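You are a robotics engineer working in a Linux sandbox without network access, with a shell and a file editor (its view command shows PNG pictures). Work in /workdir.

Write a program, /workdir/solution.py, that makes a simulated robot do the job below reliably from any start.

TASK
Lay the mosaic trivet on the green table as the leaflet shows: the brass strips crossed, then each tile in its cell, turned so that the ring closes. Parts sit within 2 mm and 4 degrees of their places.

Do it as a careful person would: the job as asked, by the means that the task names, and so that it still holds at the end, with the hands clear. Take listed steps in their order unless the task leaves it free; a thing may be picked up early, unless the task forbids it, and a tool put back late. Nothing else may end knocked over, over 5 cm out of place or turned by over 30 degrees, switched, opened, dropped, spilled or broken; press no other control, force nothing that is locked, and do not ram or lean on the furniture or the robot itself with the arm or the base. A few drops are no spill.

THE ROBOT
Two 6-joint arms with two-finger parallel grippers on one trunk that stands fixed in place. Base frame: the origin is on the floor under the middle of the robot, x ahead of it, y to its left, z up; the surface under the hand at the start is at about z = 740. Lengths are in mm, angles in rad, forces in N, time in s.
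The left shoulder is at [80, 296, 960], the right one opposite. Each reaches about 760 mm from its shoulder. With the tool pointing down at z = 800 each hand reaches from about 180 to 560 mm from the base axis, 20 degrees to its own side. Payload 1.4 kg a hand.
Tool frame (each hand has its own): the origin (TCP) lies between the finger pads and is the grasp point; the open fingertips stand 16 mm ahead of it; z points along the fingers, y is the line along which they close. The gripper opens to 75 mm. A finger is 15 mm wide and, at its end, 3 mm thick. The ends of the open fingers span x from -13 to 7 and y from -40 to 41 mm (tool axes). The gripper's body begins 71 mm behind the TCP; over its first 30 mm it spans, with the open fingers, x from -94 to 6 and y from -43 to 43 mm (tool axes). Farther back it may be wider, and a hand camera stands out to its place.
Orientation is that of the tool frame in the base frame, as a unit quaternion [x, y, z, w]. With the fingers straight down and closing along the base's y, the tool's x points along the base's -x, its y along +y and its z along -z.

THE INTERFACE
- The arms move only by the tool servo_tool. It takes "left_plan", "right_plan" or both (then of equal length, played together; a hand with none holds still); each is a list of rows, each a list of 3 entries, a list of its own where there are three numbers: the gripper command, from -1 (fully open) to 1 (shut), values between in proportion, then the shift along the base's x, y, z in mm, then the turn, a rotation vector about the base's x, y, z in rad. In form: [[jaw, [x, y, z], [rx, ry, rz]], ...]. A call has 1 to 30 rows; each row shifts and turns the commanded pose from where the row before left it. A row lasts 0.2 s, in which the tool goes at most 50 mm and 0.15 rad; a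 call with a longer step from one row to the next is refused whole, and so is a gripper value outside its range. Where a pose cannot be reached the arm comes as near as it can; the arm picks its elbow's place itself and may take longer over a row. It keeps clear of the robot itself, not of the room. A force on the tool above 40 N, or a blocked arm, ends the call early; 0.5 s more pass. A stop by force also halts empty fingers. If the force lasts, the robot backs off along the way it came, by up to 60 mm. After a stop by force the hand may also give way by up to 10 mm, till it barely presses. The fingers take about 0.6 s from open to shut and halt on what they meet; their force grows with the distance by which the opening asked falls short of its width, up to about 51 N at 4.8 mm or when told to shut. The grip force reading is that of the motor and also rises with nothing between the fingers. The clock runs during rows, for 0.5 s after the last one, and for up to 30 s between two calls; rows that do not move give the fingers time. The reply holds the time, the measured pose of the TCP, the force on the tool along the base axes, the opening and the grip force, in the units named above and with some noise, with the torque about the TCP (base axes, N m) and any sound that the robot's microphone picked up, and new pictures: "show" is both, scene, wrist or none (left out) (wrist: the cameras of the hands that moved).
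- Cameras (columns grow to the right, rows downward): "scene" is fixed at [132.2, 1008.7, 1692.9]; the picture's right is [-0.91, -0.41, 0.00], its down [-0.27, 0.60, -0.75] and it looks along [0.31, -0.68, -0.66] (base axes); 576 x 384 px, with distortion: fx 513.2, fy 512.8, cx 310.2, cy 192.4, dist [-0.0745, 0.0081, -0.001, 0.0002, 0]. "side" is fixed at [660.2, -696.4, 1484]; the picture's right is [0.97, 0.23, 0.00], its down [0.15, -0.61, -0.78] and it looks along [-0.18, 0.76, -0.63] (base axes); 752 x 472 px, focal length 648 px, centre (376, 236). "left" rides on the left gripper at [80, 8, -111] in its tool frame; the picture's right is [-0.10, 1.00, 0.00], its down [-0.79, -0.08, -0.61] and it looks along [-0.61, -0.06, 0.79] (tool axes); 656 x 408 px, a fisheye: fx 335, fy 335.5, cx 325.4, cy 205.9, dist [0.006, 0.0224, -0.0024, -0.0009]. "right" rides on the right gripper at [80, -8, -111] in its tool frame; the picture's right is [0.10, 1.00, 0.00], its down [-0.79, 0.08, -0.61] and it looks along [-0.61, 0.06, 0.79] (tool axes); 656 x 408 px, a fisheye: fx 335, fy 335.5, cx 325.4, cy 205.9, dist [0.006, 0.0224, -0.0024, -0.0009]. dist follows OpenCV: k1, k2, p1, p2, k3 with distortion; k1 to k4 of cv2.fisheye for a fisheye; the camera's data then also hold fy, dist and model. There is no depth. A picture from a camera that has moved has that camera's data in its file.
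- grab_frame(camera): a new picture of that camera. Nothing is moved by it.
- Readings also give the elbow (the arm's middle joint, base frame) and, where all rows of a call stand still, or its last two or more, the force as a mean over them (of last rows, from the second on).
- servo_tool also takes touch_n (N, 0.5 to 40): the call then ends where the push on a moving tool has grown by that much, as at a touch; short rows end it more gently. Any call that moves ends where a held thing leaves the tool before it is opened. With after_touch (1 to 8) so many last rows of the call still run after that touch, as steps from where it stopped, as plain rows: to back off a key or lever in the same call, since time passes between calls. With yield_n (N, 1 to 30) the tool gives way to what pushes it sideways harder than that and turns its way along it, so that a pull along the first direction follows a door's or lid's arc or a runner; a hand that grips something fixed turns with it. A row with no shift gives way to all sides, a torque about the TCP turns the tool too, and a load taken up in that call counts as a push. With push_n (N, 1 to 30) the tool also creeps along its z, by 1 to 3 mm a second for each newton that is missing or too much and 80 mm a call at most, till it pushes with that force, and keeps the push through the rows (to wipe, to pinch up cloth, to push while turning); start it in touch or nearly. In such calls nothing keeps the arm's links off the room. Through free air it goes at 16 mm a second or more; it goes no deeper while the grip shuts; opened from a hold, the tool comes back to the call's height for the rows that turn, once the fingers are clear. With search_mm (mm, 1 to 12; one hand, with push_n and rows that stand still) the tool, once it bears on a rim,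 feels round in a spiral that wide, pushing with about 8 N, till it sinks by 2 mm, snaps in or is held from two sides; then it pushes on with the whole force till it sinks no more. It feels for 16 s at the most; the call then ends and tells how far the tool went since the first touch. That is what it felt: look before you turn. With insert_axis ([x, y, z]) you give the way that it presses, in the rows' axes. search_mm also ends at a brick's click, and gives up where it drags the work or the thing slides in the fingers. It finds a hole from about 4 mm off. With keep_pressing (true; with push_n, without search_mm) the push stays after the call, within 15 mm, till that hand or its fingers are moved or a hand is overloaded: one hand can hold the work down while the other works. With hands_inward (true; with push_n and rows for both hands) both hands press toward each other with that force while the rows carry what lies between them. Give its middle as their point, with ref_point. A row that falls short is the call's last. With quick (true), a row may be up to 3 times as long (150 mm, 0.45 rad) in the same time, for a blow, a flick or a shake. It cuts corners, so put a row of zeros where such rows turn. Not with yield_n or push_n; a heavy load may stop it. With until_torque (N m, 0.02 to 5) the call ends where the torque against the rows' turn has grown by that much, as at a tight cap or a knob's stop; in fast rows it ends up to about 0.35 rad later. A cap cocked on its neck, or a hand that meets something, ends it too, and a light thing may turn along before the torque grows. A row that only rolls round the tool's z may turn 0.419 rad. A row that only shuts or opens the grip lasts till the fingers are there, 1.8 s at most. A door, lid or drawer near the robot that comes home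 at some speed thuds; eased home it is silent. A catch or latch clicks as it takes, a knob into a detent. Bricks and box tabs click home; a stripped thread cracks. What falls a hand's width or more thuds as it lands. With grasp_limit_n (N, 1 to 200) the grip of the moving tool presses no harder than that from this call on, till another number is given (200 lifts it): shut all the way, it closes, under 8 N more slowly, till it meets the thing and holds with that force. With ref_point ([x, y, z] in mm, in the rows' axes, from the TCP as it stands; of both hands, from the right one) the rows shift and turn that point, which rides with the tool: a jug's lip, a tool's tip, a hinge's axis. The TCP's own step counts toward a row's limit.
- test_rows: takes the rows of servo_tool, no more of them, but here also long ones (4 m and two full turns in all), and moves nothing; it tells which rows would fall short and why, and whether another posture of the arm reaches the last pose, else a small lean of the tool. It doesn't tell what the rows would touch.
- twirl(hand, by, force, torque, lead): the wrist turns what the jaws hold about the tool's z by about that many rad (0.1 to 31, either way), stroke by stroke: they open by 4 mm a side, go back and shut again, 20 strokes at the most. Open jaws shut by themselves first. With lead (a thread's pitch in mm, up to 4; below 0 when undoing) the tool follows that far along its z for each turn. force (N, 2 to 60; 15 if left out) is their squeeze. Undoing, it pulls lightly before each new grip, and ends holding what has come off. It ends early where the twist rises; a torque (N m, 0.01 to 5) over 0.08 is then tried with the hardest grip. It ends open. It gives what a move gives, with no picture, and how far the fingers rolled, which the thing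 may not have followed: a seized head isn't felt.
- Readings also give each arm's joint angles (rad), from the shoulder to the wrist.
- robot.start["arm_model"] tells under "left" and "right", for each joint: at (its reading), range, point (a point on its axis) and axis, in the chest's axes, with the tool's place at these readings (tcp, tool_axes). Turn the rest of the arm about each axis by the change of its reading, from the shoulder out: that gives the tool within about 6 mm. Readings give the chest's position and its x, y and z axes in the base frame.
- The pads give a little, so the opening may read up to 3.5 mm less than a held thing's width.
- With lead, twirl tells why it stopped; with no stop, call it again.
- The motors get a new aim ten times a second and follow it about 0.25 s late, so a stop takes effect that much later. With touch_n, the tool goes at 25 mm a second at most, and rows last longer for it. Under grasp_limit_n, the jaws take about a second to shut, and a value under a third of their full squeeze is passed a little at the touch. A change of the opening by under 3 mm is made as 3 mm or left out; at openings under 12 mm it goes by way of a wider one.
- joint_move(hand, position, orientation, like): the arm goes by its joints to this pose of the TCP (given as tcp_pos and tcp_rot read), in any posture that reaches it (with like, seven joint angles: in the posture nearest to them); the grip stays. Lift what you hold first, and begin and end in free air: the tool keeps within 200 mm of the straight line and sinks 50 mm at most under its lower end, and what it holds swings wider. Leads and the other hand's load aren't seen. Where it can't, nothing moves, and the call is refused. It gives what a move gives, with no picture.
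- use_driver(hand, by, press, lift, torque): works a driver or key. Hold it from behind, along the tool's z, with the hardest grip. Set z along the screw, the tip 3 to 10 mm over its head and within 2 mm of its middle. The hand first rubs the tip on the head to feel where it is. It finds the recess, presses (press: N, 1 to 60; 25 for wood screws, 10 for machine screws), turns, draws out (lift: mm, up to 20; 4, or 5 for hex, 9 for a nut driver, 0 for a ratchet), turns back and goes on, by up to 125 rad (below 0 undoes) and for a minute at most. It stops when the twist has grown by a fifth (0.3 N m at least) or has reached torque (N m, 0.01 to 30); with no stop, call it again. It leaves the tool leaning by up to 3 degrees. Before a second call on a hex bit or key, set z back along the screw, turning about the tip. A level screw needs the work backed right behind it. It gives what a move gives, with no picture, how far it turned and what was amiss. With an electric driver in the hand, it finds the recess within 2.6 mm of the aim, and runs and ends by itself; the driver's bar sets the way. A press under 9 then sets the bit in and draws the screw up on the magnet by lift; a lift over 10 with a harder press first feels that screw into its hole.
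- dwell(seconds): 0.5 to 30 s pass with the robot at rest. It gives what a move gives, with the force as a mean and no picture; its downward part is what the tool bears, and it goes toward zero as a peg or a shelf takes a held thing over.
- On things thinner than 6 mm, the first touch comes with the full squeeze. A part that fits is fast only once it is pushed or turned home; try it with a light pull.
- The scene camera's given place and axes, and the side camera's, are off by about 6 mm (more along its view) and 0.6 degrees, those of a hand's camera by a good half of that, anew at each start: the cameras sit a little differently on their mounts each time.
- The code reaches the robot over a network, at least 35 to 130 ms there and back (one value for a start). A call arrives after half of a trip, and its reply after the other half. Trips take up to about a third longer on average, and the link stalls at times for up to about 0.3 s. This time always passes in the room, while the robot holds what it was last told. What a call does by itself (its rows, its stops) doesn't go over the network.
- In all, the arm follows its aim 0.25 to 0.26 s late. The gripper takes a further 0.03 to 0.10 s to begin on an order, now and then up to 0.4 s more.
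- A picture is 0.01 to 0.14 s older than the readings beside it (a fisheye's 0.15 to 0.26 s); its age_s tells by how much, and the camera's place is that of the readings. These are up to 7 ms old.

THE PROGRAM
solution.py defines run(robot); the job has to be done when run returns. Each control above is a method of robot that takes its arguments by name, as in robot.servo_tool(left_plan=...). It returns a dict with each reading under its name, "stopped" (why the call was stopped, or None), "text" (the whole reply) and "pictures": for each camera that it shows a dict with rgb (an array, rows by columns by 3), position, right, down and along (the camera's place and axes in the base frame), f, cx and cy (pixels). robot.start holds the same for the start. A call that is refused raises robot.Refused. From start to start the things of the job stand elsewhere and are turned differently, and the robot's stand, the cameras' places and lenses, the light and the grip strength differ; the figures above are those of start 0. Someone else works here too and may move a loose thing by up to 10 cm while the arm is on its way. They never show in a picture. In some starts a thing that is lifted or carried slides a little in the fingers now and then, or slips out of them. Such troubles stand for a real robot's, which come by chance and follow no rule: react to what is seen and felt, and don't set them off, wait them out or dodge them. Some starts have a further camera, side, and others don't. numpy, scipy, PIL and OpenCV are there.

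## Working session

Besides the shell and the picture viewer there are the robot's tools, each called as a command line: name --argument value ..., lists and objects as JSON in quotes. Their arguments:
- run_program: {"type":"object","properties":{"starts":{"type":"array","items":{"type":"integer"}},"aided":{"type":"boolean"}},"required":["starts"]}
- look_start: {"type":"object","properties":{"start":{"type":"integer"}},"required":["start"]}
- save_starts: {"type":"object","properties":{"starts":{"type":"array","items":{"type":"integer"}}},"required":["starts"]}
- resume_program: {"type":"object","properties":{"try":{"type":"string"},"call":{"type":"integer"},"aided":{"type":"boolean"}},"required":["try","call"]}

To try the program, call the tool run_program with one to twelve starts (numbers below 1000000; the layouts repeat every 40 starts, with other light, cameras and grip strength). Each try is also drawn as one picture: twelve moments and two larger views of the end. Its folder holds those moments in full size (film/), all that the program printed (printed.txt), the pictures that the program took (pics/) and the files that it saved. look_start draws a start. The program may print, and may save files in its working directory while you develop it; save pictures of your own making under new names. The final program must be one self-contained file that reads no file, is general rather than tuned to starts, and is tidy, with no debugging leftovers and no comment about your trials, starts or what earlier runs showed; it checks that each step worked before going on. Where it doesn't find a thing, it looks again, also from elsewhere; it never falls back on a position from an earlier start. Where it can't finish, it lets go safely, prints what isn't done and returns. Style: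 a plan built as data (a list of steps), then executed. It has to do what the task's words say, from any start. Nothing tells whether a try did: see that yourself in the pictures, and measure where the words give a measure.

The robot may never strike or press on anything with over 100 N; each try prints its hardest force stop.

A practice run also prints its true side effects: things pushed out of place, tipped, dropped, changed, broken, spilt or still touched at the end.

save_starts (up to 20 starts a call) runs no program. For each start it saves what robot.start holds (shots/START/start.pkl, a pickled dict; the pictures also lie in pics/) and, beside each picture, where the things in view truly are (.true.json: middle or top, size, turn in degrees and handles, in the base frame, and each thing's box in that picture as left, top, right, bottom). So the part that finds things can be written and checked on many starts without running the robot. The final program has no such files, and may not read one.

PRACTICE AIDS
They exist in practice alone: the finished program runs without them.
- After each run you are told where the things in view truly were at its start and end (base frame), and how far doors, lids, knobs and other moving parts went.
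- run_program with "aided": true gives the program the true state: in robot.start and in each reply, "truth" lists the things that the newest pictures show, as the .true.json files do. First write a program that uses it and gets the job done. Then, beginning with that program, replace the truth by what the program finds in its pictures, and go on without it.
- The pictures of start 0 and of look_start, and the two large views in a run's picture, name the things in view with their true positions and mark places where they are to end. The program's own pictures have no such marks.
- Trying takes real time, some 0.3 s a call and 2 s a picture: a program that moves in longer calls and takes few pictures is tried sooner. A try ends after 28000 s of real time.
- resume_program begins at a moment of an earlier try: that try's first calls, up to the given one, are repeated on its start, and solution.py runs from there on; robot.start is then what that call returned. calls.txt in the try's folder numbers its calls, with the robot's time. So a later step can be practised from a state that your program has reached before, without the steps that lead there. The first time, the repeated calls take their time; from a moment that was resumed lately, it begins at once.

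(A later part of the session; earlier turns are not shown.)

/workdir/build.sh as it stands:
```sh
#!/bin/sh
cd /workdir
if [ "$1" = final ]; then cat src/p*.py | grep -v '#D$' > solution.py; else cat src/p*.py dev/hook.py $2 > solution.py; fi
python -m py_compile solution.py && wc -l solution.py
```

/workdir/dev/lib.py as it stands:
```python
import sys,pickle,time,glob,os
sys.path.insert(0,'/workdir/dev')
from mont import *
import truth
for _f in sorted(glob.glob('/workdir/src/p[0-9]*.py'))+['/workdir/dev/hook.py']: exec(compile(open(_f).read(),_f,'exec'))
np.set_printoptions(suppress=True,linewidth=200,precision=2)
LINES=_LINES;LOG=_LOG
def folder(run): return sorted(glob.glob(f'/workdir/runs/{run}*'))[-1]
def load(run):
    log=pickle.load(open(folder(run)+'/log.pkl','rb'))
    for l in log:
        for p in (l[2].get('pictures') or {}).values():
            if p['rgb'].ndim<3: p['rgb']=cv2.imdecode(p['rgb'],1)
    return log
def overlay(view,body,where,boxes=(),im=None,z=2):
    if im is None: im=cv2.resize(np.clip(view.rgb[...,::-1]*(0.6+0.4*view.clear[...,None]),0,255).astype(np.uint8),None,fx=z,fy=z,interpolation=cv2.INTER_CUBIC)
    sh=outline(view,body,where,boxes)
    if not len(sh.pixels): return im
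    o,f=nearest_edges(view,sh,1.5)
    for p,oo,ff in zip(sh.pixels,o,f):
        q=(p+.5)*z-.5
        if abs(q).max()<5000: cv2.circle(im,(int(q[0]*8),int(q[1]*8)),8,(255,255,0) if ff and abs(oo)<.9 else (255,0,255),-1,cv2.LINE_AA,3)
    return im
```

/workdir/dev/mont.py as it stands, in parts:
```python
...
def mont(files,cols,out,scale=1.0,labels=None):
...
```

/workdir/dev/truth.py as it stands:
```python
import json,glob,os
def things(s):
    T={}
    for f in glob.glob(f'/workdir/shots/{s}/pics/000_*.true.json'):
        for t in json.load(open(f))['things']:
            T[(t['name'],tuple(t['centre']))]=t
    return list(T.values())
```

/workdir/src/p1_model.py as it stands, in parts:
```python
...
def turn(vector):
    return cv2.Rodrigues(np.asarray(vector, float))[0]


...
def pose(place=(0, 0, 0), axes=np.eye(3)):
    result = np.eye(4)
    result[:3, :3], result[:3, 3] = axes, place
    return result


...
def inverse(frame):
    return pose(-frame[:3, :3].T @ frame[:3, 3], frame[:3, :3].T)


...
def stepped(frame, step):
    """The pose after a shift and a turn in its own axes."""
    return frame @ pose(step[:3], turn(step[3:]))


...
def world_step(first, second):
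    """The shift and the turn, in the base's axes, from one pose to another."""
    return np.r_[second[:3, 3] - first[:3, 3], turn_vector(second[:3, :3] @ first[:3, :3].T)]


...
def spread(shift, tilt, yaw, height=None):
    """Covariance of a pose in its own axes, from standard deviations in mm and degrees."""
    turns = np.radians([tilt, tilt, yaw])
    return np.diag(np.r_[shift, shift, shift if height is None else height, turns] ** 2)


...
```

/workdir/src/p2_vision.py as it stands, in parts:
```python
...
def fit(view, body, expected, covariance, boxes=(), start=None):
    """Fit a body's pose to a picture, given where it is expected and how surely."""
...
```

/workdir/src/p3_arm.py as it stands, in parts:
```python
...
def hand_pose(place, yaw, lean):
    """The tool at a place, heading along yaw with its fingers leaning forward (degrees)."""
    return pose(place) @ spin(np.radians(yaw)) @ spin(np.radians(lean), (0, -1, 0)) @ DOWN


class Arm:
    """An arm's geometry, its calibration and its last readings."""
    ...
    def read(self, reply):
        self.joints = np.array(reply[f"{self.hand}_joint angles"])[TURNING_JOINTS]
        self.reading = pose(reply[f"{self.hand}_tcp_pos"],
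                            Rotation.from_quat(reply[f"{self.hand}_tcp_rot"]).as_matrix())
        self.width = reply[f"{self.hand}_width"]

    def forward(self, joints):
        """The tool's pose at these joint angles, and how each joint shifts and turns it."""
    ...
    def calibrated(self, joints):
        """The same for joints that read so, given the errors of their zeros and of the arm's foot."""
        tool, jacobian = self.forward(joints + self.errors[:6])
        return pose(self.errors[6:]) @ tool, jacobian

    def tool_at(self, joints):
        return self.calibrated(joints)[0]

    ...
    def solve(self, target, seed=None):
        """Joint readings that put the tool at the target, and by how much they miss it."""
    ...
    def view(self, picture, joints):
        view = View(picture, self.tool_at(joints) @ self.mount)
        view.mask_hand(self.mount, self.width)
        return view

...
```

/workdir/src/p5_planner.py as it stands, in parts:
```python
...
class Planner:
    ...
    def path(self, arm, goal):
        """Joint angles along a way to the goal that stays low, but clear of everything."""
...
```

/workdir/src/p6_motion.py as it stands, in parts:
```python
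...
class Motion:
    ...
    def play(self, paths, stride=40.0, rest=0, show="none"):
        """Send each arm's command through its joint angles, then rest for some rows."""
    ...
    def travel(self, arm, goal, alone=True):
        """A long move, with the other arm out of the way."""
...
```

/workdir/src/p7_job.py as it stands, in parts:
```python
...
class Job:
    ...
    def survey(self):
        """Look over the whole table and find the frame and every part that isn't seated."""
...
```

run_program --starts '[0]'

```text
start 0: the program ran to its end; ended at 95 s after 53 calls; force stops 0; side effects: none; picture: runs/010_start0/film.png
truly, at the start (base frame, mm): brass strip middle [508.0, -23.0, 753.0], turned 1.0 degrees; brass strip middle [509.0, -59.0, 753.0], turned 1.0 degrees; brass strip middle [510.0, -95.0, 753.0], turned 1.0 degrees; brass strip middle [510.0, -131.0, 753.0], turned 1.0 degrees; blue mosaic tile middle [422.0, -195.0, 746.0], turned -80.0 degrees; orange mosaic tile middle [400.0, 41.0, 746.0], turned -178.0 degrees; green mosaic tile middle [649.0, 255.0, 746.0], turned 33.0 degrees; red mosaic tile middle [663.0, -105.0, 746.0], turned -116.0 degrees; black mosaic tile middle [453.0, 336.0, 746.0], turned -44.0 degrees; teal mosaic tile middle [364.0, 220.0, 746.0], turned 168.0 degrees; yellow mosaic tile middle [677.0, -22.0, 746.0], turned 170.0 degrees; purple mosaic tile middle [654.0, 413.0, 746.0], turned 131.0 degrees; brown mosaic tile middle [545.0, 398.0, 746.0], turned 56.0 degrees; amber carafe middle [470.0, -280.0, 774.0], turned -90.0 degrees; walnut ring middle [510.0, -404.0, 745.0], turned -86.0 degrees; trivet frame middle [555.0, 110.0, 751.0], turned -90.0 degrees
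truly, at the end (base frame, mm): brass strip middle [561.0, 117.0, 762.0], turned -90.0 degrees; brass strip middle [509.0, -64.0, 753.0], turned 1.0 degrees; brass strip middle [510.0, -100.0, 753.0], turned 1.0 degrees; brass strip middle [511.0, -136.0, 753.0], turned 1.0 degrees; blue mosaic tile middle [422.0, -195.0, 746.0], turned -80.0 degrees; orange mosaic tile middle [400.0, 41.0, 746.0], turned -178.0 degrees; green mosaic tile middle [649.0, 255.0, 746.0], turned 33.0 degrees; red mosaic tile middle [663.0, -105.0, 746.0], turned -116.0 degrees; black mosaic tile middle [453.0, 336.0, 746.0], turned -44.0 degrees; teal mosaic tile middle [364.0, 220.0, 746.0], turned 168.0 degrees; yellow mosaic tile middle [677.0, -22.0, 746.0], turned 170.0 degrees; purple mosaic tile middle [654.0, 413.0, 746.0], turned 131.0 degrees; brown mosaic tile middle [545.0, 398.0, 746.0], turned 56.0 degrees; trivet frame middle [555.0, 110.0, 751.0], turned -90.0 degrees; strip holder middle [510.0, -82.0, 747.0], turned -89.0 degrees; amber carafe middle [470.0, -280.0, 774.0], turned -90.0 degrees
turn self.lay(strip, [seat, seat @ spin(np.pi)])
           ~~~~~~~~^^^^^^^^^^^^^^^^^^^^^^^^^^^^^^^^^^^
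  File "solution.py", line 1403, in lay
    return self.insert(move.arm, part, inverse(frame) @ move.goal)
           ~~~~~~~~~~~^^^^^^^^^^^^^^^^^^^^^^^^^^^^^^^^^^^^^^^^^^^^
  File "solution.py", line 1387, in insert
    self.sight_part(view, part, spread(2, 4, 2, 3) if isinstance(part, Tile) else strip_doubt(2, 1, 3, 2, 1))
    ~~~~~~~~~~~~~~~^^^^^^^^^^^^^^^^^^^^^^^^^^^^^^^^^^^^^^^^^^^^^^^^^^^^^^^^^^^^^^^^^^^^^^^^^^^^^^^^^^^^^^^^^^
  File "solution.py", line 1264, in sight_part
    raise Trouble(f"the {part.name} isn't where it was")
<run_path>.Trouble: the brass strip isn't where it was

calls 54 pictures 31 cpu 17
```

```bash
cd /workdir; grep -v "^ *File\|^  *\^\|~~" runs/010_start0/trace.txt | cut -c1-170 | head -90
```

```text
 12 frame 7 [529.1 109.5 751.8] -0.09481367548228506 [ 41.8   1.   -3.9 -22.2]
 12   strip? 0.81 0.92 0.88 [ 508.4 -135.9  747.1]
 12   strip? 0.86 0.90 0.90 [510.9 -58.4 746.2]
 12   strip? 0.79 0.90 0.88 [509.9 -21.1 746.8]
 12   strip? 0.93 0.83 0.95 [511.4 -95.5 745.7]
 12   strip? 0.01 0.45 0.21 [331.8  27.7 752.2]
 12   strip? 0.00 0.29 0.17 [ 561.1 -547.7  740.3]
 12   strip? 0.04 0.27 0.48 [617.4 -21.  752.4]
 12 tiles {'black': [453.0, 336.0, 743.0], 'orange': [399.0, 40.0, 745.0], 'red': [664.0, -106.0, 744.0], 'purple': [657.0, 412.0, 743.0], 'teal': [359.0, 222.0, 746.0], 
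 12 errors [array([ 6., -4.,  1., 18., -0.,  6.,  4.,  3., -1.]), array([  4.,   8., -19.,  29.,  19.,  15.,   2.,   0.,  -2.])]
 12 STEP [27.  0.]
 16     side sup 0.87 vis 1.00 notch 1.24 [507.7 -23.5 754.3] [-0.4 -0.9]
 16   move brass strip left cost 1.0 True lean 28 from [508. -23.] to [556. 109.]
 18     part sup 0.83 vis 0.93 [ 2.3 -2.  -1.2] [-1.6 -0.1  0.3]
 19       creep free [ 1. -0. -7. 14.  1.  3.] [-1.  0.  1. -1. -1. -1.] [-1.2  0.2  1.2]
 20       creep free [ -3.   4.  19. -20.  -4.  -1.] [ 1.  1.  1. -1.  1.  1.] [-1.3  2.2 -6.8]
 21     part sup 0.77 vis 1.00 [-1.4  0.1 -2. ] [-1.7 -0.1  0.1]
 21     align [-0.2 -2.8  4.9] [-1.7 -0.6  0.1] [ 1. 15. -8.]
 22       creep free [ 1.  3. -7.  1.  7.  4.] [ 1. -1.  1.  0.  1.  1.] [ 1.5 -0.6  0.7]
 23       creep free [-1.  1. -2.  5.  2. -5.] [-1.  1.  1. -1. -1. -1.] [ 0.1  1.3 -0.2]
 24     part sup 0.73 vis 1.00 [1.6 2.  1.4] [-0.3 -0.   0.2]
 24     align [ 1.5  1.9 -0. ] [-0.6  0.1  0.4] [-7. -9.  3.]
 25       creep free [-3. -2. -4.  8. -5.  2.] [-1.  1.  1. -1. -1.  1.] [0.1 0.5 1.4]
 26     part sup 0.71 vis 1.00 [ 1.3  0.3 -2.3] [-0.9  0.1  0.3]
 26     at grasp [ 2.1 -0.9 -2.2] [-0.8 -0.3  0.2]
 27       creep free [ 3. -3. -0. 12.  7. -3.] [-1.  1.  1. -1. -1.  1.] [-2.1  1.   0.8]
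 28     part sup 0.66 vis 1.00 [ 0.2 -0.3 -0.3] [ 0.1  0.  -0.1]
 28     at grasp [ 2.3 -1.2 -1. ] [-0.6 -0.1  0.1]
 29       creep free [  1.   3. -12. -10.  -3.   3.] [-1.  1. -1. -1. -1.  1.] [ 4.  -4.6  2.9]
 30     part sup 0.72 vis 1.00 [-1.5 -0.3  2.8] [3.1 0.  0.1]
 30     at grasp [-6.3  4.2 -0.5] [4.1 1.  0.1]
 31     width 1.7
 32       creep free [ 0.  5.  8.  0. -2.  4.] [-0. -1. -1.  1. -0. -0.] [-3.   1.8 -5.4]
 34     held sup 0.97 vis 0.41 [ 1.4 -0.1  0. ] [-0.3  0.  -0.1]
 34     frame sup 0.84 vis 0.91 chi 0.3
 35       creep free [  2.   0.  15. -14.  -2.  -1.] [ 1. -1.  1. -1.  1.  1.] [-1.3 -1.  -3.7]
 36       creep free [-1.  5.  5.  5.  9.  2.] [-1.  1.  1. -1. -1. -1.] [-2.8  2.9 -4.5]
 37     held sup 0.82 vis 0.41 [ 0.2  0.  -0.1] [-1.2 -0.1  0.2]
 37     frame sup 0.89 vis 0.89 chi 0.2
 37     align [ 2.7 -0.1  2.5] [-0.6 -1.8 -0.1] [-2. -3. -5.]
 38       creep free [  0.   3. -26.   8.   1.  -4.] [ 1. -1.  1. -1.  1.  1.] [ 5.2 -1.2  5.5]
 39       creep free [  0.  -6.  26. -20.  -4.   2.] [-1.  1.  1. -1. -1. -1.] [-2.  -0.1 -3. ]
 40     held sup 0.85 vis 0.41 [-0.  -0.1 -0. ] [ 0.5 -0.  -0.2]
 40     frame sup 0.90 vis 0.89 chi 0.2
 40     align [1.8 0.1 1.4] [0.2 0.6 0. ] [-1. -0. -1.]
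 41       creep free [ 0.  3. -9.  5. -2.  1.] [-0.  1. -1.  1. -0. -0.] [ 0.7 -0.6  0.8]
 42     held sup 0.76 vis 0.41 [ 0.2  0.1 -0.1] [-0.4 -0.1  0.3]
 42     frame sup 0.90 vis 0.86 chi 0.1
 42     caught [ 0.8 -2.4 11.9] [-3.6  0.5  0.3]
 43       creep push [ -2.   1. -20.  13.   2.  -5.] [-1. -1.  1. -1.  1. -1.] [3.4 0.9 4.2]
 44     held sup 0.82 vis 0.41 [-0.  -0.2 -0. ] [ 0.4 -0.  -0.3]
 44     frame sup 0.90 vis 0.86 chi 0.4
 44     pushed [ 2.9  5.1 14.4] [-3.5 -0.7 -0.3]
 45       creep push [-3. -3. -1. -3. -3. -4.] [ 1.  1. -1.  1.  1.  1.] [2.  0.3 1.9]
 46     held sup 0.79 vis 0.41 [ 0.5 -0.1  0. ] [ 0.4  0.  -0. ]
 46     frame sup 0.90 vis 0.81 chi 1.1
 46     level [3.6 5.4 7.8] [-0.3 -1.   0.2]
 47       creep push [ -1. -17. -18.  24.  13.   3.] [ 1.  1. -1. -1.  0.  1.] [ 3.6  2.  12.4]
 48     held sup 0.82 vis 0.41 [-0.1  0.   0. ] [0.2 0.1 0.1]
 48     frame sup 0.89 vis 0.80 chi 1.0
 48     down [3.8 5.7 6.3] [ 0.7 -0.9  0.5]
 51       creep free [ 0. -7.  6. -2.  0.  0.] [-0. -1. -1.  1. -0. -0.] [-0.1  0.   2.1]
 53     frame sup 0.85 vis 0.86 chi 0.1
 53     part sup 0.59 vis 0.80 [ 0.   3.3 -2.3] [-0.6 -1.2  0.6]
Traceback (most recent call last):
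<run_path>.Trouble: the brass strip isn't where it was
```

```bash
cd /workdir/dev; cat > lagdata.py <<'E'
from lib import *
def series(run,hand):
    log=load(run);a=Arm(log[0][2],hand);cmd=a.forward(a.joints)[0];aim=a.joints;out=[(0,aim,a.joints,0,0)]
    for i,(n,k,r) in enumerate(log[1:],1):
        if hand+'_plan' not in k: continue
        for j,d,w in k[hand+'_plan']:
            cmd=pose(cmd[:3,3]+d,turn(w)@cmd[:3,:3])
        a.read(r);aim=a.solve(cmd,aim)[0];out.append((i,aim,a.joints,len(k[hand+'_plan']),r['time']))
    return out
if __name__=='__main__':
    S=series(sys.argv[1],sys.argv[2])
    f=lambda v:' '.join('%5d'%round(x) for x in 1000*v)
    for (i0,a0,q0,_,_),(i,a,q,n,t) in zip(S,S[1:]):
        if int(sys.argv[3])<=i<=int(sys.argv[4]): print('%3d n%-2d daim'%(i,n),f(a-a0),'| dq',f(q-q0),'| lag',f(a-q))
E
python lagdata.py 010 left 17 53
```

```text
 17 n16 daim   182   -96   186  -187   762  1638 | dq   176   -79   180  -183   749  1629 | lag     0   -16     5    -1     6     2
 18 n1  daim     0     0     0     0     0     0 | dq     0     0     0     2     0     0 | lag     0   -16     5    -3     6     2
 19 n3  daim   -29     0    51   -80   -43   -18 | dq   -23     0    35   -63   -30    -7 | lag    -5   -16    22   -20    -7    -9
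 20 n7  daim    24    48    23   -45    28    28 | dq    12    21    42   -65    11    12 | lag     7    11     2     0    10     7
 21 n1  daim     0     0     0     0     0     0 | dq     0     2     2     0     0     0 | lag     7     9     0     0    10     7
 22 n4  daim    17   -69    17     1     3    26 | dq    18   -42     8     2    10    30 | lag     6   -18     9    -1     2     3
 23 n7  daim   -28    44    23   -31   -33   -32 | dq   -18    16    21   -28   -21   -25 | lag    -4    10    11    -5   -10    -4
 24 n1  daim     0     0     0     0     0     0 | dq     0     0     0     0     0     0 | lag    -4    10    11    -5   -10    -4
 25 n4  daim    -7    18    23   -46    -9    10 | dq   -10    16    19   -38   -14     5 | lag    -2    11    15   -13    -4     1
 26 n1  daim     0     0     0     0     0     0 | dq     0     0     6    -4     0    -1 | lag    -2    11     9    -9    -4     2
 27 n2  daim    -3     3    13   -26    -7     2 | dq     0     0     7   -10     0     0 | lag    -5    14    16   -25   -11     4
 28 n1  daim     0     0     0     0     0     0 | dq     0     0     0     0     0     0 | lag    -5    14    16   -25   -11     4
 29 n4  daim    -3     5   -35    -9    -6     2 | dq    -2     8   -16   -19    -9     5 | lag    -6    12    -3   -14    -8     1
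 30 n1  daim     0     0     0     0     0     0 | dq     0     2    -5     1     0     0 | lag    -6    10     2   -15    -8     1
 31 n1  daim     0     0     0     0     0     0 | dq    -5     0     0    -3    -5    -4 | lag    -1    10     2   -12    -3     5
 32 n6  daim     0   -78   -36   100     0     0 | dq     0   -45   -23    82    -2     4 | lag    -1   -23   -12     6    -1     1
 33 n18 daim  -419   140  -282   450  -791 -1948 | dq  -417   115  -295   459  -782 -1941 | lag    -3     2     1    -3   -10    -7
 34 n1  daim     0     0     0     0     0     0 | dq     0     0    -2     0     0     0 | lag    -3     2     3    -3   -10    -7
 35 n2  daim    23   -29    23   -23    21    19 | dq    17    -4    26   -26     7    11 | lag     4   -23     0     0     4     2
 36 n7  daim   -28    51     4   -19   -27   -21 | dq   -19    21     9   -14    -5   -13 | lag    -5     7    -5    -5   -18    -6
 37 n1  daim     0     0     0     0     0     0 | dq     0    -1     0     0     0     0 | lag    -5     8    -5    -5   -18    -6
 38 n4  daim    25   -77    30   -17    37    21 | dq    16   -44     4    -9    16     9 | lag     3   -26    21   -12     3     6
 39 n8  daim   -25    46    43   -41   -38   -24 | dq   -16     7    69   -61   -21   -10 | lag    -5    13    -5     8   -14    -7
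 40 n1  daim     0     0     0     0     0     0 | dq    -2     0     0     0     0     0 | lag    -3    13    -5     8   -14    -7
 41 n3  daim    -1    35   -39     7     0    -1 | dq    -1    38   -41    14    -2     0 | lag    -3    10    -3     1   -12    -8
 42 n1  daim     0     0     0     0     0     0 | dq     0     0     0     0     0     0 | lag    -3    10    -3     1   -12    -8
 43 n6  daim   -12   -52    33   -10    17   -18 | dq   -13   -15    15    -4     4   -23 | lag    -3   -27    15    -5     0    -3
 44 n1  daim     0     0     0     0     0     0 | dq     0     0     0     0     0     0 | lag    -3   -27    15    -5     0    -3
 45 n5  daim    32    64   -48    25    63    34 | dq    23    24   -31    16    57    21 | lag     6    13    -2     4     6    10
 46 n1  daim     0     0     0     0     0     0 | dq     0     2     0     0     0     0 | lag     6    11    -2     4     6    10
 47 n4  daim     4    29    -4    -6     1     0 | dq     5    12   -21    14    14     7 | lag     5    27    15   -17    -7     3
 48 n1  daim     0     0     0     0     0     0 | dq     0     0     0     0     0    -2 | lag     5    27    15   -17    -7     5
 49 n3  daim    -6   -35   -19    21     1    -6 | dq    -3    -2    -4     7     0     0 | lag     2    -6     0    -3    -6    -1
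 50 n1  daim     0     0     0     0     0     0 | dq     0     0     0    -7     0     0 | lag     2    -6     0     4    -6    -1
 51 n6  daim     0   -55   -57    85     0     0 | dq     0   -42   -48    87     0     0 | lag     2   -19    -9     2    -6    -1
 52 n1  daim     0     0     0     0     0     0 | dq     0    -1    -2     0     0     0 | lag     2   -18    -7     2    -6    -1
 53 n1  daim     0     0     0     0     0     0 | dq     0     0     0     0     0     0 | lag     2   -18    -7     2    -6    -1
```

```bash
cd /workdir/dev; cat ex3.py ex4.py | cut -c1-200; python lagdata.py 006 left 1 42 | cut -c1-150
```

```text
def run(robot):
    e=Ex(robot)
    try:
        h='left';K=Kin(robot.start,h)
        e.move(h,[500,110,860],tool_rot(0,15),show='wrist')
        e.move(h,[497,110,808],tool_rot(0,15),hold=2,show='wrist')
        q,_=K.ik(*e.cmd[h]);
        for js in([1,0,1,0,1,0],[0,1,0,1,0,1]):
            for s in [1]*7+[-1]*13+[1]*11+[-1]*5:
                p0,R0=K.fk(q);q=q+np.array(js)*np.array([.004,.005,.005,.006,.006,.007])*s;p1,R1=K.fk(q)
                e.move(h,e.cmd[h][0]+p1-p0,R1@R0.T@e.cmd[h][1],hold=1,show='wrist')
        for j in(1,0.6,0.2,-0.2,-0.6,-1):
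            e.move(h,jaw=j,hold=3,show='wrist')
    finally: e.save()
def run(robot):
    e=Ex(robot)
    try:
        h='left';K=Kin(robot.start,h)
        e.move(h,[500,110,860],tool_rot(0,15))
        e.move(h,[497,110,828],tool_rot(0,15),hold=2)
        def d(v,**k): e.move(h,e.cmd[h][0]+v,**k)
        print('still');[d([0,0,0]) for _ in range(5)]
        print('tiny');[d([0,0,0.01*(-1)**i]) for i in range(10)]
        print('tiny10');[d([0,0,0.02*(-1)**i],n=10) for i in range(6)]
        print('x .5');[d([.5,0,0]) for i in range(12)]
        print('y .5');[d([0,.5,0]) for i in range(12)]
        print('z 1');[d([0,0,-1]) for i in range(25)]
        for n in(2,8,25):
            print('descend',n)
            for i in range(5):
                d([0,0,25],n=2);d([0,0,-25],n=n)
        print('dwell')
        for i in range(3): r=e.call('dwell',seconds=5);print(r['text'][:200])
    finally: e.save()
  1 n7  daim   226   727  -658  -304   108   221 | dq   221   714  -653  -297   103   213 | lag     5    13    -5    -7     5     8
  2 n4  daim     3    44   133  -177     1     2 | dq     4    47   110  -166     0     3 | lag     4    10    18   -18     6     8
  3 n2  daim     4     0     5     0     6     0 | dq     1     0    16   -12     0     2 | lag     7    10     7    -6    12     6
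  4 n2  daim     4     0     5     0     6     0 | dq     6     0    11    -5    12     0 | lag     5    10     1     0     6     6
  5 n2  daim     4     0     5     0     6     0 | dq     3     0     3     0     5     0 | lag     6    10     3     0     7     6
  6 n2  daim     4     0     5     0     6     0 | dq     2     0     2     2     7     0 | lag     8    10     6    -2     6     6
  7 n2  daim     4     0     5     0     6     0 | dq     5     3     3     1     5     0 | lag     7     7     8    -3     7     6
  8 n2  daim     4     0     5     0     6     0 | dq     5     0     9    -1     4     0 | lag     6     7     4    -2     9     6
  9 n2  daim     4     0     5     0     6     0 | dq     4     2     7    -4     5     0 | lag     6     5     2     2    10     6
 10 n2  daim    -4     0    -5     0    -6     0 | dq     0     0    -2     4     0     0 | lag     2     5    -1    -2     4     6
 11 n2  daim    -4     0    -5     0    -6     0 | dq    -4     0     2    -2     0     3 | lag     2     5    -8     0    -2     3
 12 n2  daim    -4     0    -5     0    -6     0 | dq    -1     0    -2    -2    -3    -1 | lag    -1     5   -11     2    -5     4
 13 n2  daim    -4     0    -5     0    -6     0 | dq    -4     0   -10     4    -9     3 | lag    -1     5    -6    -2    -2     1
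 14 n2  daim    -4     0    -5     0    -6     0 | dq     0     0    -2    -2     0     0 | lag    -5     5    -9     0    -8     1
 15 n2  daim    -4     0    -5     0    -6     0 | dq    -7    -2   -14     3   -12     0 | lag    -2     7     0    -4    -2     1
 16 n2  daim    -4     0    -5     0    -6     0 | dq    -5     2    -9    -1    -7     0 | lag    -1     5     4    -3    -1     1
 17 n2  daim    -4     0    -5     0    -6     0 | dq     0     0     0     1     0     0 | lag    -5     5    -1    -4    -7     1
 18 n2  daim    -4     0    -5     0    -6     0 | dq    -5     0    -3     0    -5     2 | lag    -4     5    -3    -4    -8    -1
 19 n2  daim    -4     0    -5     0    -6     0 | dq    -6     0    -4    -3    -7     0 | lag    -2     5    -4    -1    -7    -1
 20 n2  daim    -4     0    -5     0    -6     0 | dq    -3     0     0     0    -7     0 | lag    -3     5    -9    -1    -6    -1
 21 n2  daim    -4     0    -5     0    -6     0 | dq    -4     0    -8     2    -7     0 | lag    -3     5    -6    -3    -5    -1
 22 n2  daim    -4     0    -5     0    -6     0 | dq    -3     2    -7     0    -7     0 | lag    -4     3    -4    -3    -4    -1
 23 n2  daim     4     0     5     0     6     0 | dq     2     0     1     1     3    -2 | lag    -2     3     0    -4    -1     1
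 24 n2  daim     4     0     5     0     6     0 | dq     1    -2     0     0     0     2 | lag     1     5     5    -4     5    -1
 25 n2  daim     4     0     5     0     6     0 | dq     4     2     0     0     7     0 | lag     1     3    10    -4     4    -1
 26 n2  daim     4     0     5     0     6     0 | dq     0     0     4     2     0     0 | lag     5     3    11    -6    10    -1
 27 n2  daim     4     0     5     0     6     0 | dq     2    -2    16    -7     5    -2 | lag     7     5     0     1    11     1
 28 n2  daim     4     0     5     0     6     0 | dq     5     2     0     4     7     0 | lag     6     3     5    -3    10     1
 29 n2  daim     4     0     5     0     6     0 | dq     3     0     5     0     4     0 | lag     7     3     5    -3    12     1
 30 n2  daim     4     0     5     0     6     0 | dq     6     0     7    -2    10     2 | lag     5     3     3     0     8    -1
 31 n2  daim     4     0     5     0     6     0 | dq     1     0     2     0     2    -2 | lag     8     3     6     0    12     1
 32 n2  daim     4     0     5     0     6     0 | dq     6     0    14     2    10     0 | lag     6     3    -3    -2     8     1
 33 n2  daim     4     0     5     0     6     0 | dq     1     0     1    -2     0     0 | lag     9     3     1     0    14     1
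 34 n2  daim    -4     0    -5     0    -6     0 | dq     0     0    -1     3     0     0 | lag     5     3    -3    -3     8     1
 35 n2  daim    -4     0    -5     0    -6     0 | dq    -1     0    -7     2    -1     0 | lag     2     3    -1    -5     3     1
 36 n2  daim    -4     0    -5     0    -6     0 | dq    -4     0    -2    -7    -2     0 | lag     2     3    -4     2    -1     1
 37 n2  daim    -4     0    -5     0    -6     0 | dq     0     0    -4     2     0     0 | lag    -2     3    -5    -1    -7     1
 38 n2  daim    -4     0    -5     0    -6     0 | dq    -2     0    -5     2    -7     0 | lag    -4     3    -5    -3    -6     1
 39 n2  daim     0     5     0     6     0     7 | dq     0     0     0     0     0     4 | lag    -4     8    -5     3    -6     4
 40 n2  daim     0     5     0     6     0     7 | dq    -1     3    -3    10    -3     0 | lag    -3    10    -2    -1    -3    11
 41 n2  daim     0     5     0     6     0     7 | dq     0     7    -7    11     0    10 | lag    -3     8     5    -6    -3     8
 42 n2  daim     0     5     0     6     0     7 | dq     0     2     1     0     0     9 | lag    -3    11     4     0    -3     6
```

```bash
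cd /workdir; cat > dev/ex7.py <<'E'
def _run(robot):
    job=Job(robot);m=job.motion;a=job.arms[0];rng=np.random.default_rng(1)
    base=hand_pose((520,110,830),0,20);m.play({a:job.planner.path(a,base)})
    A=np.array([8,22,22,-14,12,12])*1e-3
    def dither(n,amp,hold=1,end=0.): return lambda g:[g+A*amp*(-1)**(i//hold)*(1-(1-end)*(i//hold)/(n//hold)) for i in range(n)]+[g]
    def lin(n): return lambda g:[a.aim+(g-a.aim)*(i+1)/n for i in range(n)]
    def fixed(n,up): return lambda g:(lambda b:[b,b]+[b+(g-b)*(i+1)/n for i in range(n)])(g-np.array([.02,.04,.04,-.05,.025,.025])*up)
    P={'one':lin(1),'five':lin(5),'d8':dither(8,1),'d14':dither(14,1),'d8half':dither(8,.5),'d8x1.5':dither(8,1.5),'d12slow':dither(12,1,2),'d20slow':dither(20,1.2,2),'const':dither(8,.6,1,1),'fixed1':fixed(1,1),'fixed2':fixed(2,1),'fixed6':fixed(6,1)}
    for name,p in P.items():
        L=[];C=[]
        for k in range(14):
            g=a.solve(stepped(base,rng.normal(size=6)*[3,3,3,.012,.012,.012]))[0]
            m.play({a:p(g)},49,rest=1);L.append(g-a.joints);C.append(world_step(a.forward(g)[0],a.reading)[:3])
        print('%-8s'%name,(1000*np.mean(L,0)).round(),(1000*np.std(L,0)).round(1),np.std(C,0).round(2))
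E
./build.sh dev dev/ex7.py
```

```text
1493 solution.py
```

run_program --starts '[0]'

```text
start 0: the program ran to its end; ended at 431 s after 169 calls; force stops 0; side effects: none; picture: runs/011_start0/film.png
truly, at the start (base frame, mm): brass strip middle [508.0, -23.0, 753.0], turned 1.0 degrees; brass strip middle [509.0, -59.0, 753.0], turned 1.0 degrees; brass strip middle [510.0, -95.0, 753.0], turned 1.0 degrees; brass strip middle [510.0, -131.0, 753.0], turned 1.0 degrees; blue mosaic tile middle [422.0, -195.0, 746.0], turned -80.0 degrees; orange mosaic tile middle [400.0, 41.0, 746.0], turned -178.0 degrees; green mosaic tile middle [649.0, 255.0, 746.0], turned 33.0 degrees; red mosaic tile middle [663.0, -105.0, 746.0], turned -116.0 degrees; black mosaic tile middle [453.0, 336.0, 746.0], turned -44.0 degrees; teal mosaic tile middle [364.0, 220.0, 746.0], turned 168.0 degrees; yellow mosaic tile middle [677.0, -22.0, 746.0], turned 170.0 degrees; purple mosaic tile middle [654.0, 413.0, 746.0], turned 131.0 degrees; brown mosaic tile middle [545.0, 398.0, 746.0], turned 56.0 degrees; amber carafe middle [470.0, -280.0, 774.0], turned -90.0 degrees; walnut ring middle [510.0, -404.0, 745.0], turned -86.0 degrees; trivet frame middle [555.0, 110.0, 751.0], turned -90.0 degrees
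truly, at the end (base frame, mm): brass strip middle [508.0, -23.0, 753.0], turned 1.0 degrees; brass strip middle [509.0, -59.0, 753.0], turned 1.0 degrees; brass strip middle [510.0, -95.0, 753.0], turned 1.0 degrees; brass strip middle [510.0, -131.0, 753.0], turned 1.0 degrees; blue mosaic tile middle [422.0, -195.0, 746.0], turned -80.0 degrees; orange mosaic tile middle [400.0, 41.0, 746.0], turned -178.0 degrees; green mosaic tile middle [649.0, 255.0, 746.0], turned 33.0 degrees; red mosaic tile middle [663.0, -105.0, 746.0], turned -116.0 degrees; black mosaic tile middle [453.0, 336.0, 746.0], turned -44.0 degrees; teal mosaic tile middle [364.0, 220.0, 746.0], turned 168.0 degrees; yellow mosaic tile middle [677.0, -22.0, 746.0], turned 170.0 degrees; purple mosaic tile middle [654.0, 413.0, 746.0], turned 131.0 degrees; brown mosaic tile middle [545.0, 398.0, 746.0], turned 56.0 degrees; trivet frame middle [555.0, 110.0, 751.0], turned -90.0 degrees; strip holder middle [509.0, -77.0, 747.0], turned -89.0 degrees; amber carafe middle [470.0, -280.0, 774.0], turned -90.0 degrees
one      [ 4. -7.  2. -4.  3.  1.] [ 3.4 12.6  9.   7.1  4.6  3.3] [1.6 1.2 4.8]
five     [ 2. -4.  3. -4.  2.  0.] [ 2.4 10.1  4.1  4.2  5.   6.5] [1.1 1.3 4.3]
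d8       [ 2. -1.  1. -5.  2.  1.] [1.4 4.  4.9 4.3 1.4 1.6] [1.  0.6 2.6]
d14      [ 2. -4.  1. -2.  2.  0.] [1.  2.6 5.4 4.5 1.  2.1] [0.8 0.5 1. ]
d8half   [ 1. -4.  2. -4.  1. -1.] [2.1 8.3 4.9 4.3 2.3 2.7] [1.  1.1 3.8]
d8x1.5   [ 1. -2.  2. -6.  2. -2.] [1.7 3.9 4.2 4.4 1.5 2.2] [0.9 0.8 1.7]
d12slow  [ 2. -5.  3. -6.  3. -3.] [1.7 3.9 4.8 3.7 2.1 1.9] [0.8 0.8 1.5]
d20slow  [ 2. -3.  5. -6.  2. -3.] [0.8 2.6 4.1 4.9 1.1 1.7] [1.1 0.6 1.8]
const    [ 3. -4.  8. -9.  3. -2.] [1.5 3.5 7.6 6.9 1.5 2. ] [1.  0.6 1.5]
fixed1   [  9.  12.  15. -12.   7.   3.] [1.7 4.4 6.7 4.9 2.4 2.9] [1.1 0.6 1.6]
fixed2   [ 8. 11. 10. -8.  9.  5.] [1.9 3.5 7.2 4.9 2.2 2.1] [0.8 0.7 1.9]
fixed6   [ 8. 13.  8. -7. 11.  5.] [1.3 2.4 3.4 3.7 2.1 1.7] [0.7 0.5 1.1]
calls 170 pictures 4 cpu 1
```

```bash
cd /workdir; cat > dev/ex8.py <<'E'
def _run(robot):
    job=Job(robot);m=job.motion;a=job.arms[0];rng=np.random.default_rng(1);job.survey();W=job.world
    A=np.array([8,22,22,14,12,12])*1e-3
    def dither(n,amp,pw=1): return lambda g:[g+A*amp*(-1)**i*(1-i/n)**pw for i in range(n)]+[g]
    P={'++-':dither(14,np.array([1,1,1,-1,1,1])),'+-+':dither(14,np.array([1,1,-1,1,1,1])),'+--':dither(14,np.array([1,1,-1,-1,1,1])),
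       'big':dither(14,np.array([1.6,1.3,-1,1,1.5,1.6])),'long':dither(24,np.array([1.4,1.2,-1,1,1.4,1.4]))}
    for base in (hand_pose((500,110,830),0,20),hand_pose((540,130,830),-90,25)):
      m.travel(a,base)
      for name,p in P.items():
        L=[];C=[];V=[];T=[]
        for k in range(9):
            g=a.solve(stepped(base,rng.normal(size=6)*[3,3,3,.012,.012,.012]))[0]
            r=m.play({a:p(g)},49,rest=1,show='wrist');L.append(g-a.joints);C.append(world_step(a.forward(g)[0],a.reading)[:3])
            v=a.view(r['pictures']['left'],a.joints);f=fit(v,W.frame,W.frame.pose,spread(3,1,1))
            true=W.frame.pose@inverse(f.pose)@a.tool_at(a.joints)
            V.append(world_step(a.tool_at(a.joints),true));T.append(world_step(a.tool_at(g),true))
        u=np.r_[1,1,1,57,57,57]
        print('%-4s'%name,'q',(1000*np.std(L,0)).round(1),'read',np.std(C,0).round(1),'play',np.std(V,0)*u,'true',np.std(T,0)*u)
E
./build.sh dev dev/ex8.py
```

```text
1497 solution.py
```

run_program --starts '[0]'

```text
start 0: the program ran to its end; ended at 430 s after 105 calls; force stops 0; side effects: none; picture: runs/012_start0/film.png
truly, at the start (base frame, mm): brass strip middle [508.0, -23.0, 753.0], turned 1.0 degrees; brass strip middle [509.0, -59.0, 753.0], turned 1.0 degrees; brass strip middle [510.0, -95.0, 753.0], turned 1.0 degrees; brass strip middle [510.0, -131.0, 753.0], turned 1.0 degrees; blue mosaic tile middle [422.0, -195.0, 746.0], turned -80.0 degrees; orange mosaic tile middle [400.0, 41.0, 746.0], turned -178.0 degrees; green mosaic tile middle [649.0, 255.0, 746.0], turned 33.0 degrees; red mosaic tile middle [663.0, -105.0, 746.0], turned -116.0 degrees; black mosaic tile middle [453.0, 336.0, 746.0], turned -44.0 degrees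; teal mosaic tile middle [364.0, 220.0, 746.0], turned 168.0 degrees; yellow mosaic tile middle [677.0, -22.0, 746.0], turned 170.0 degrees; purple mosaic tile middle [654.0, 413.0, 746.0], turned 131.0 degrees; brown mosaic tile middle [545.0, 398.0, 746.0], turned 56.0 degrees; amber carafe middle [470.0, -280.0, 774.0], turned -90.0 degrees; walnut ring middle [510.0, -404.0, 745.0], turned -86.0 degrees; trivet frame middle [555.0, 110.0, 751.0], turned -90.0 degrees
truly, at the end (base frame, mm): brass strip middle [508.0, -23.0, 753.0], turned 1.0 degrees; brass strip middle [509.0, -59.0, 753.0], turned 1.0 degrees; brass strip middle [510.0, -95.0, 753.0], turned 1.0 degrees; brass strip middle [510.0, -131.0, 753.0], turned 1.0 degrees; blue mosaic tile middle [422.0, -195.0, 746.0], turned -80.0 degrees; orange mosaic tile middle [400.0, 41.0, 746.0], turned -178.0 degrees; green mosaic tile middle [649.0, 255.0, 746.0], turned 33.0 degrees; red mosaic tile middle [663.0, -105.0, 746.0], turned -116.0 degrees; black mosaic tile middle [453.0, 336.0, 746.0], turned -44.0 degrees; teal mosaic tile middle [364.0, 220.0, 746.0], turned 168.0 degrees; yellow mosaic tile middle [677.0, -22.0, 746.0], turned 170.0 degrees; purple mosaic tile middle [654.0, 413.0, 746.0], turned 131.0 degrees; brown mosaic tile middle [545.0, 398.0, 746.0], turned 56.0 degrees; trivet frame middle [555.0, 110.0, 751.0], turned -90.0 degrees; strip holder middle [509.0, -77.0, 747.0], turned -89.0 degrees; amber carafe middle [470.0, -280.0, 774.0], turned -90.0 degrees
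++-  q [1.3 2.2 3.4 3.  0.8 1.5] read [0.9 0.8 1.7] play [0.3 0.7 0.2 0.1 0.1 0.1] true [0.8 1.2 1.7 0.1 0.2 0.1]
+-+  q [1.2 3.3 3.3 4.1 2.1 2.3] read [0.6 0.7 1.4] play [0.7 0.7 0.4 0.1 0.2 0.1] true [1.  1.2 1.5 0.1 0.2 0.2]
+--  q [0.9 1.9 3.8 2.7 1.7 1.8] read [0.8 0.5 1.4] play [0.3 0.5 0.3 0.  0.  0.1] true [0.8 0.8 1.5 0.1 0.2 0.1]
big  q [0.9 2.3 3.4 3.4 1.4 1.6] read [0.6 0.5 0.7] play [1.3 0.4 0.3 0.1 0.3 0.1] true [1.1 0.6 0.8 0.1 0.4 0.1]
long q [1.1 1.4 4.3 3.  1.2 2. ] read [0.8 0.4 0.8] play [1.9 0.5 0.3 0.1 0.4 0.2] true [1.7 0.4 0.9 0.2 0.4 0.3]
++-  q [0.9 3.9 6.3 4.2 1.2 2.8] read [1.  0.4 2. ] play [2.2 2.7 1.  0.2 1.1 0.1] true [1.9 2.3 2.7 0.2 1.3 0.2]
+-+  q [1.5 5.4 6.8 5.4 1.2 1.8] read [0.7 0.6 2.1] play [2.2 2.4 1.2 0.1 1.  0. ] true [2.  2.3 2.9 0.2 1.2 0.2]
+--  q [1.2 2.9 6.6 5.4 0.8 1.8] read [0.6 0.5 1.9] play [2.1 2.5 1.1 0.2 1.  0.1] true [2.3 2.6 2.2 0.2 0.9 0.2]
big  q [1.1 3.3 4.6 3.4 1.7 1.4] read [1.2 0.6 2. ] play [2.1 2.4 1.  0.2 1.  0.1] true [2.  2.6 2.7 0.2 1.2 0.2]
long q [1.  1.9 6.7 5.1 0.9 1.5] read [0.7 0.4 1.4] play [2.1 2.4 1.  0.1 0.9 0.1] true [1.7 2.6 2.4 0.2 1.  0.2]
calls 106 pictures 106 cpu 26
```

```bash
cd /workdir/dev; cat > replay.py <<'E'
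from lib import *
class End(Exception): pass
class Replay:
    Refused=type('Refused',(Exception,),{})
    def __init__(s,log,upto=10**9): s.log=log;s.start=log[0][2];s.i=0;s.upto=min(upto,len(log)-1);LOG[:]=[0]
    def __getattr__(s,name):
        def call(**k):
            if s.i>=s.upto: raise End
            s.i+=1;LOG.append(0);return s.log[s.i][2]
        return call
E
cat > t5.py <<'E'
from replay import *
log=load('012');job=Job(Replay(log));job.survey();W=job.world;a=job.arms[0]
I=[i for i,l in enumerate(log) if i>12 and l[2]['pictures']]
for i in I[27:40]+I[45:63]:
    r=log[i][2];a.read(r);v=a.view(r['pictures']['left'],a.joints);f=fit(v,W.frame,W.frame.pose,spread(3,1,1))
    true=W.frame.pose@inverse(f.pose)@a.tool_at(a.joints);s=world_step(a.tool_at(a.joints),true)
    print(i,'%.2f %.2f'%(f.support,f.visible),s[:3].round(1),np.degrees(s[3:]).round(1),(1000*np.linalg.solve(a.calibrated(a.joints)[1],s)).round())
E
python t5.py
```

```text
42 0.97 0.72 [-0.1 -1.7  0.3] [ 0.  -0.2  0.1] [ 4. -0. -0. -1.  3.  5.]
43 0.91 0.74 [-4.7 -1.5 -0.5] [ 0.3 -1.   0.3] [ 12. -25.  49. -35.  17.  12.]
44 0.99 0.68 [-0.4 -2.1  0.4] [ 0.1 -0.1  0. ] [ 5.  0. -2.  1.  3.  5.]
45 0.94 0.78 [-1.  -2.1 -0.3] [ 0.2 -0.1 -0. ] [ 6.  1.  0. -0.  5.  4.]
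46 0.96 0.71 [-0.6 -1.9 -0.4] [ 0.  -0.1 -0.1] [ 5.  0.  1. -2.  2.  3.]
47 0.97 0.79 [-1.1 -1.6 -0.5] [ 0.1 -0.  -0. ] [ 5.  0.  1. -0.  3.  4.]
48 0.97 0.78 [-0.9 -2.8 -0. ] [ 0.  -0.1 -0.2] [ 7.  0. -0. -1.  2.  3.]
49 0.98 0.71 [-0.7 -2.1  0.2] [ 0.1 -0.1 -0.1] [ 5. -0. -0. -1.  3.  3.]
50 0.97 0.77 [-0.5 -1.8  0.2] [ 0.1 -0.2  0. ] [ 5. -1.  1. -2.  4.  5.]
51 0.99 0.69 [-0.9 -1.4 -0.1] [ 0.1 -0.1 -0. ] [ 4. -1.  3. -2.  4.  3.]
52 0.99 0.72 [-0.8 -1.5 -0.3] [ 0.  -0.1  0. ] [ 4. -1.  3. -3.  3.  4.]
53 0.99 0.70 [-0.5 -1.8  0.5] [ 0.1 -0.2 -0. ] [ 5. -2.  1. -2.  3.  3.]
54 1.00 0.71 [-0.4 -2.   0. ] [ 0. -0. -0.] [ 4.  2. -3.  1.  2.  4.]
61 0.77 0.80 [-0.1 -1.7 -0.8] [ 0.3  0.1 -0. ] [  5.   7. -10.   4.   4.   4.]
62 0.81 0.81 [-0.3 -2.6 -2.2] [ 0.5 -0.1  0. ] [ 8.  4. -0. -6. 10.  8.]
63 0.72 0.77 [ 0.1 -3.2 -1.2] [ 0.6 -0.3  0. ] [10.  2. -1. -7. 12. 10.]
64 0.64 0.77 [-4.7  2.3 -0.6] [ 0.3 -2.1  0.1] [   4.  -77.  149. -105.   16.    3.]
65 0.68 0.81 [-4.5  1.7  0.2] [ 0.1 -2.4 -0.1] [   4.  -84.  158. -114.   15.    2.]
66 0.69 0.76 [-0.3 -2.9 -1.3] [ 0.3 -0.1 -0.1] [ 8.  3. -1. -4.  7.  6.]
67 0.87 0.80 [-0.5 -2.9 -1.7] [ 0.4 -0.1 -0. ] [ 9.  2.  3. -8.  9.  8.]
68 0.69 0.82 [-4.8  2.6  0.6] [ 0.1 -2.5  0.1] [   3.  -83.  155. -114.   14.    2.]
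69 0.72 0.80 [-4.7  3.7  0.8] [ 0.2 -2.6  0.1] [   1.  -90.  168. -120.   17.    1.]
70 0.83 0.78 [-0.7 -3.2 -1.9] [ 0.5 -0.1 -0. ] [10.  2.  3. -8. 10.  9.]
71 0.77 0.81 [-2.2 -1.5 -0.3] [ 0.4 -1.2 -0. ] [  9. -32.  62. -50.  14.   7.]
72 0.72 0.84 [-4.7  1.8  0.7] [ 0.2 -2.2 -0.1] [   4.  -81.  151. -106.   14.    1.]
73 0.66 0.76 [-2.  -0.4 -1.4] [ 0.5 -1.   0. ] [  7. -31.  62. -49.  15.   6.]
74 0.71 0.79 [-4.7  2.1  0.9] [ 0.2 -2.5  0. ] [   5.  -83.  153. -113.   17.    2.]
75 0.87 0.80 [-0.6 -3.1 -2. ] [ 0.5 -0.1  0. ] [10.  3.  2. -7. 11. 10.]
76 0.70 0.83 [-5.3  2.   0.2] [ 0.2 -2.2 -0.1] [   4.  -80.  152. -107.   14.    1.]
77 0.78 0.76 [ 0.7 -2.8 -1.7] [ 0.5  0.1 -0. ] [  8.  13. -19.   7.  10.   7.]
78 0.70 0.81 [-5.8  3.3  0.8] [ 0.3 -2.8 -0.1] [   3. -100.  187. -131.   19.   -1.]
```

```bash
cd /workdir/dev; cat > t6.py <<'E'
from replay import *
log=load('012');job=Job(Replay(log));job.survey();W=job.world;a=job.arms[0]
pickle.dump(W,open('/tmp/w012.pkl','wb'))
ims=[]
for i in (64,67):
    r=log[i][2];a.read(r);v=a.view(r['pictures']['left'],a.joints);f=fit(v,W.frame,W.frame.pose,spread(3,1,1))
    ims.append(np.ascontiguousarray(overlay(v,W.frame,f.pose,z=2.4)[::-1,::-1][330:]))
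mont(ims,1,'/workdir/view/a.png')
E
python t6.py
```

```text
(no output)
```

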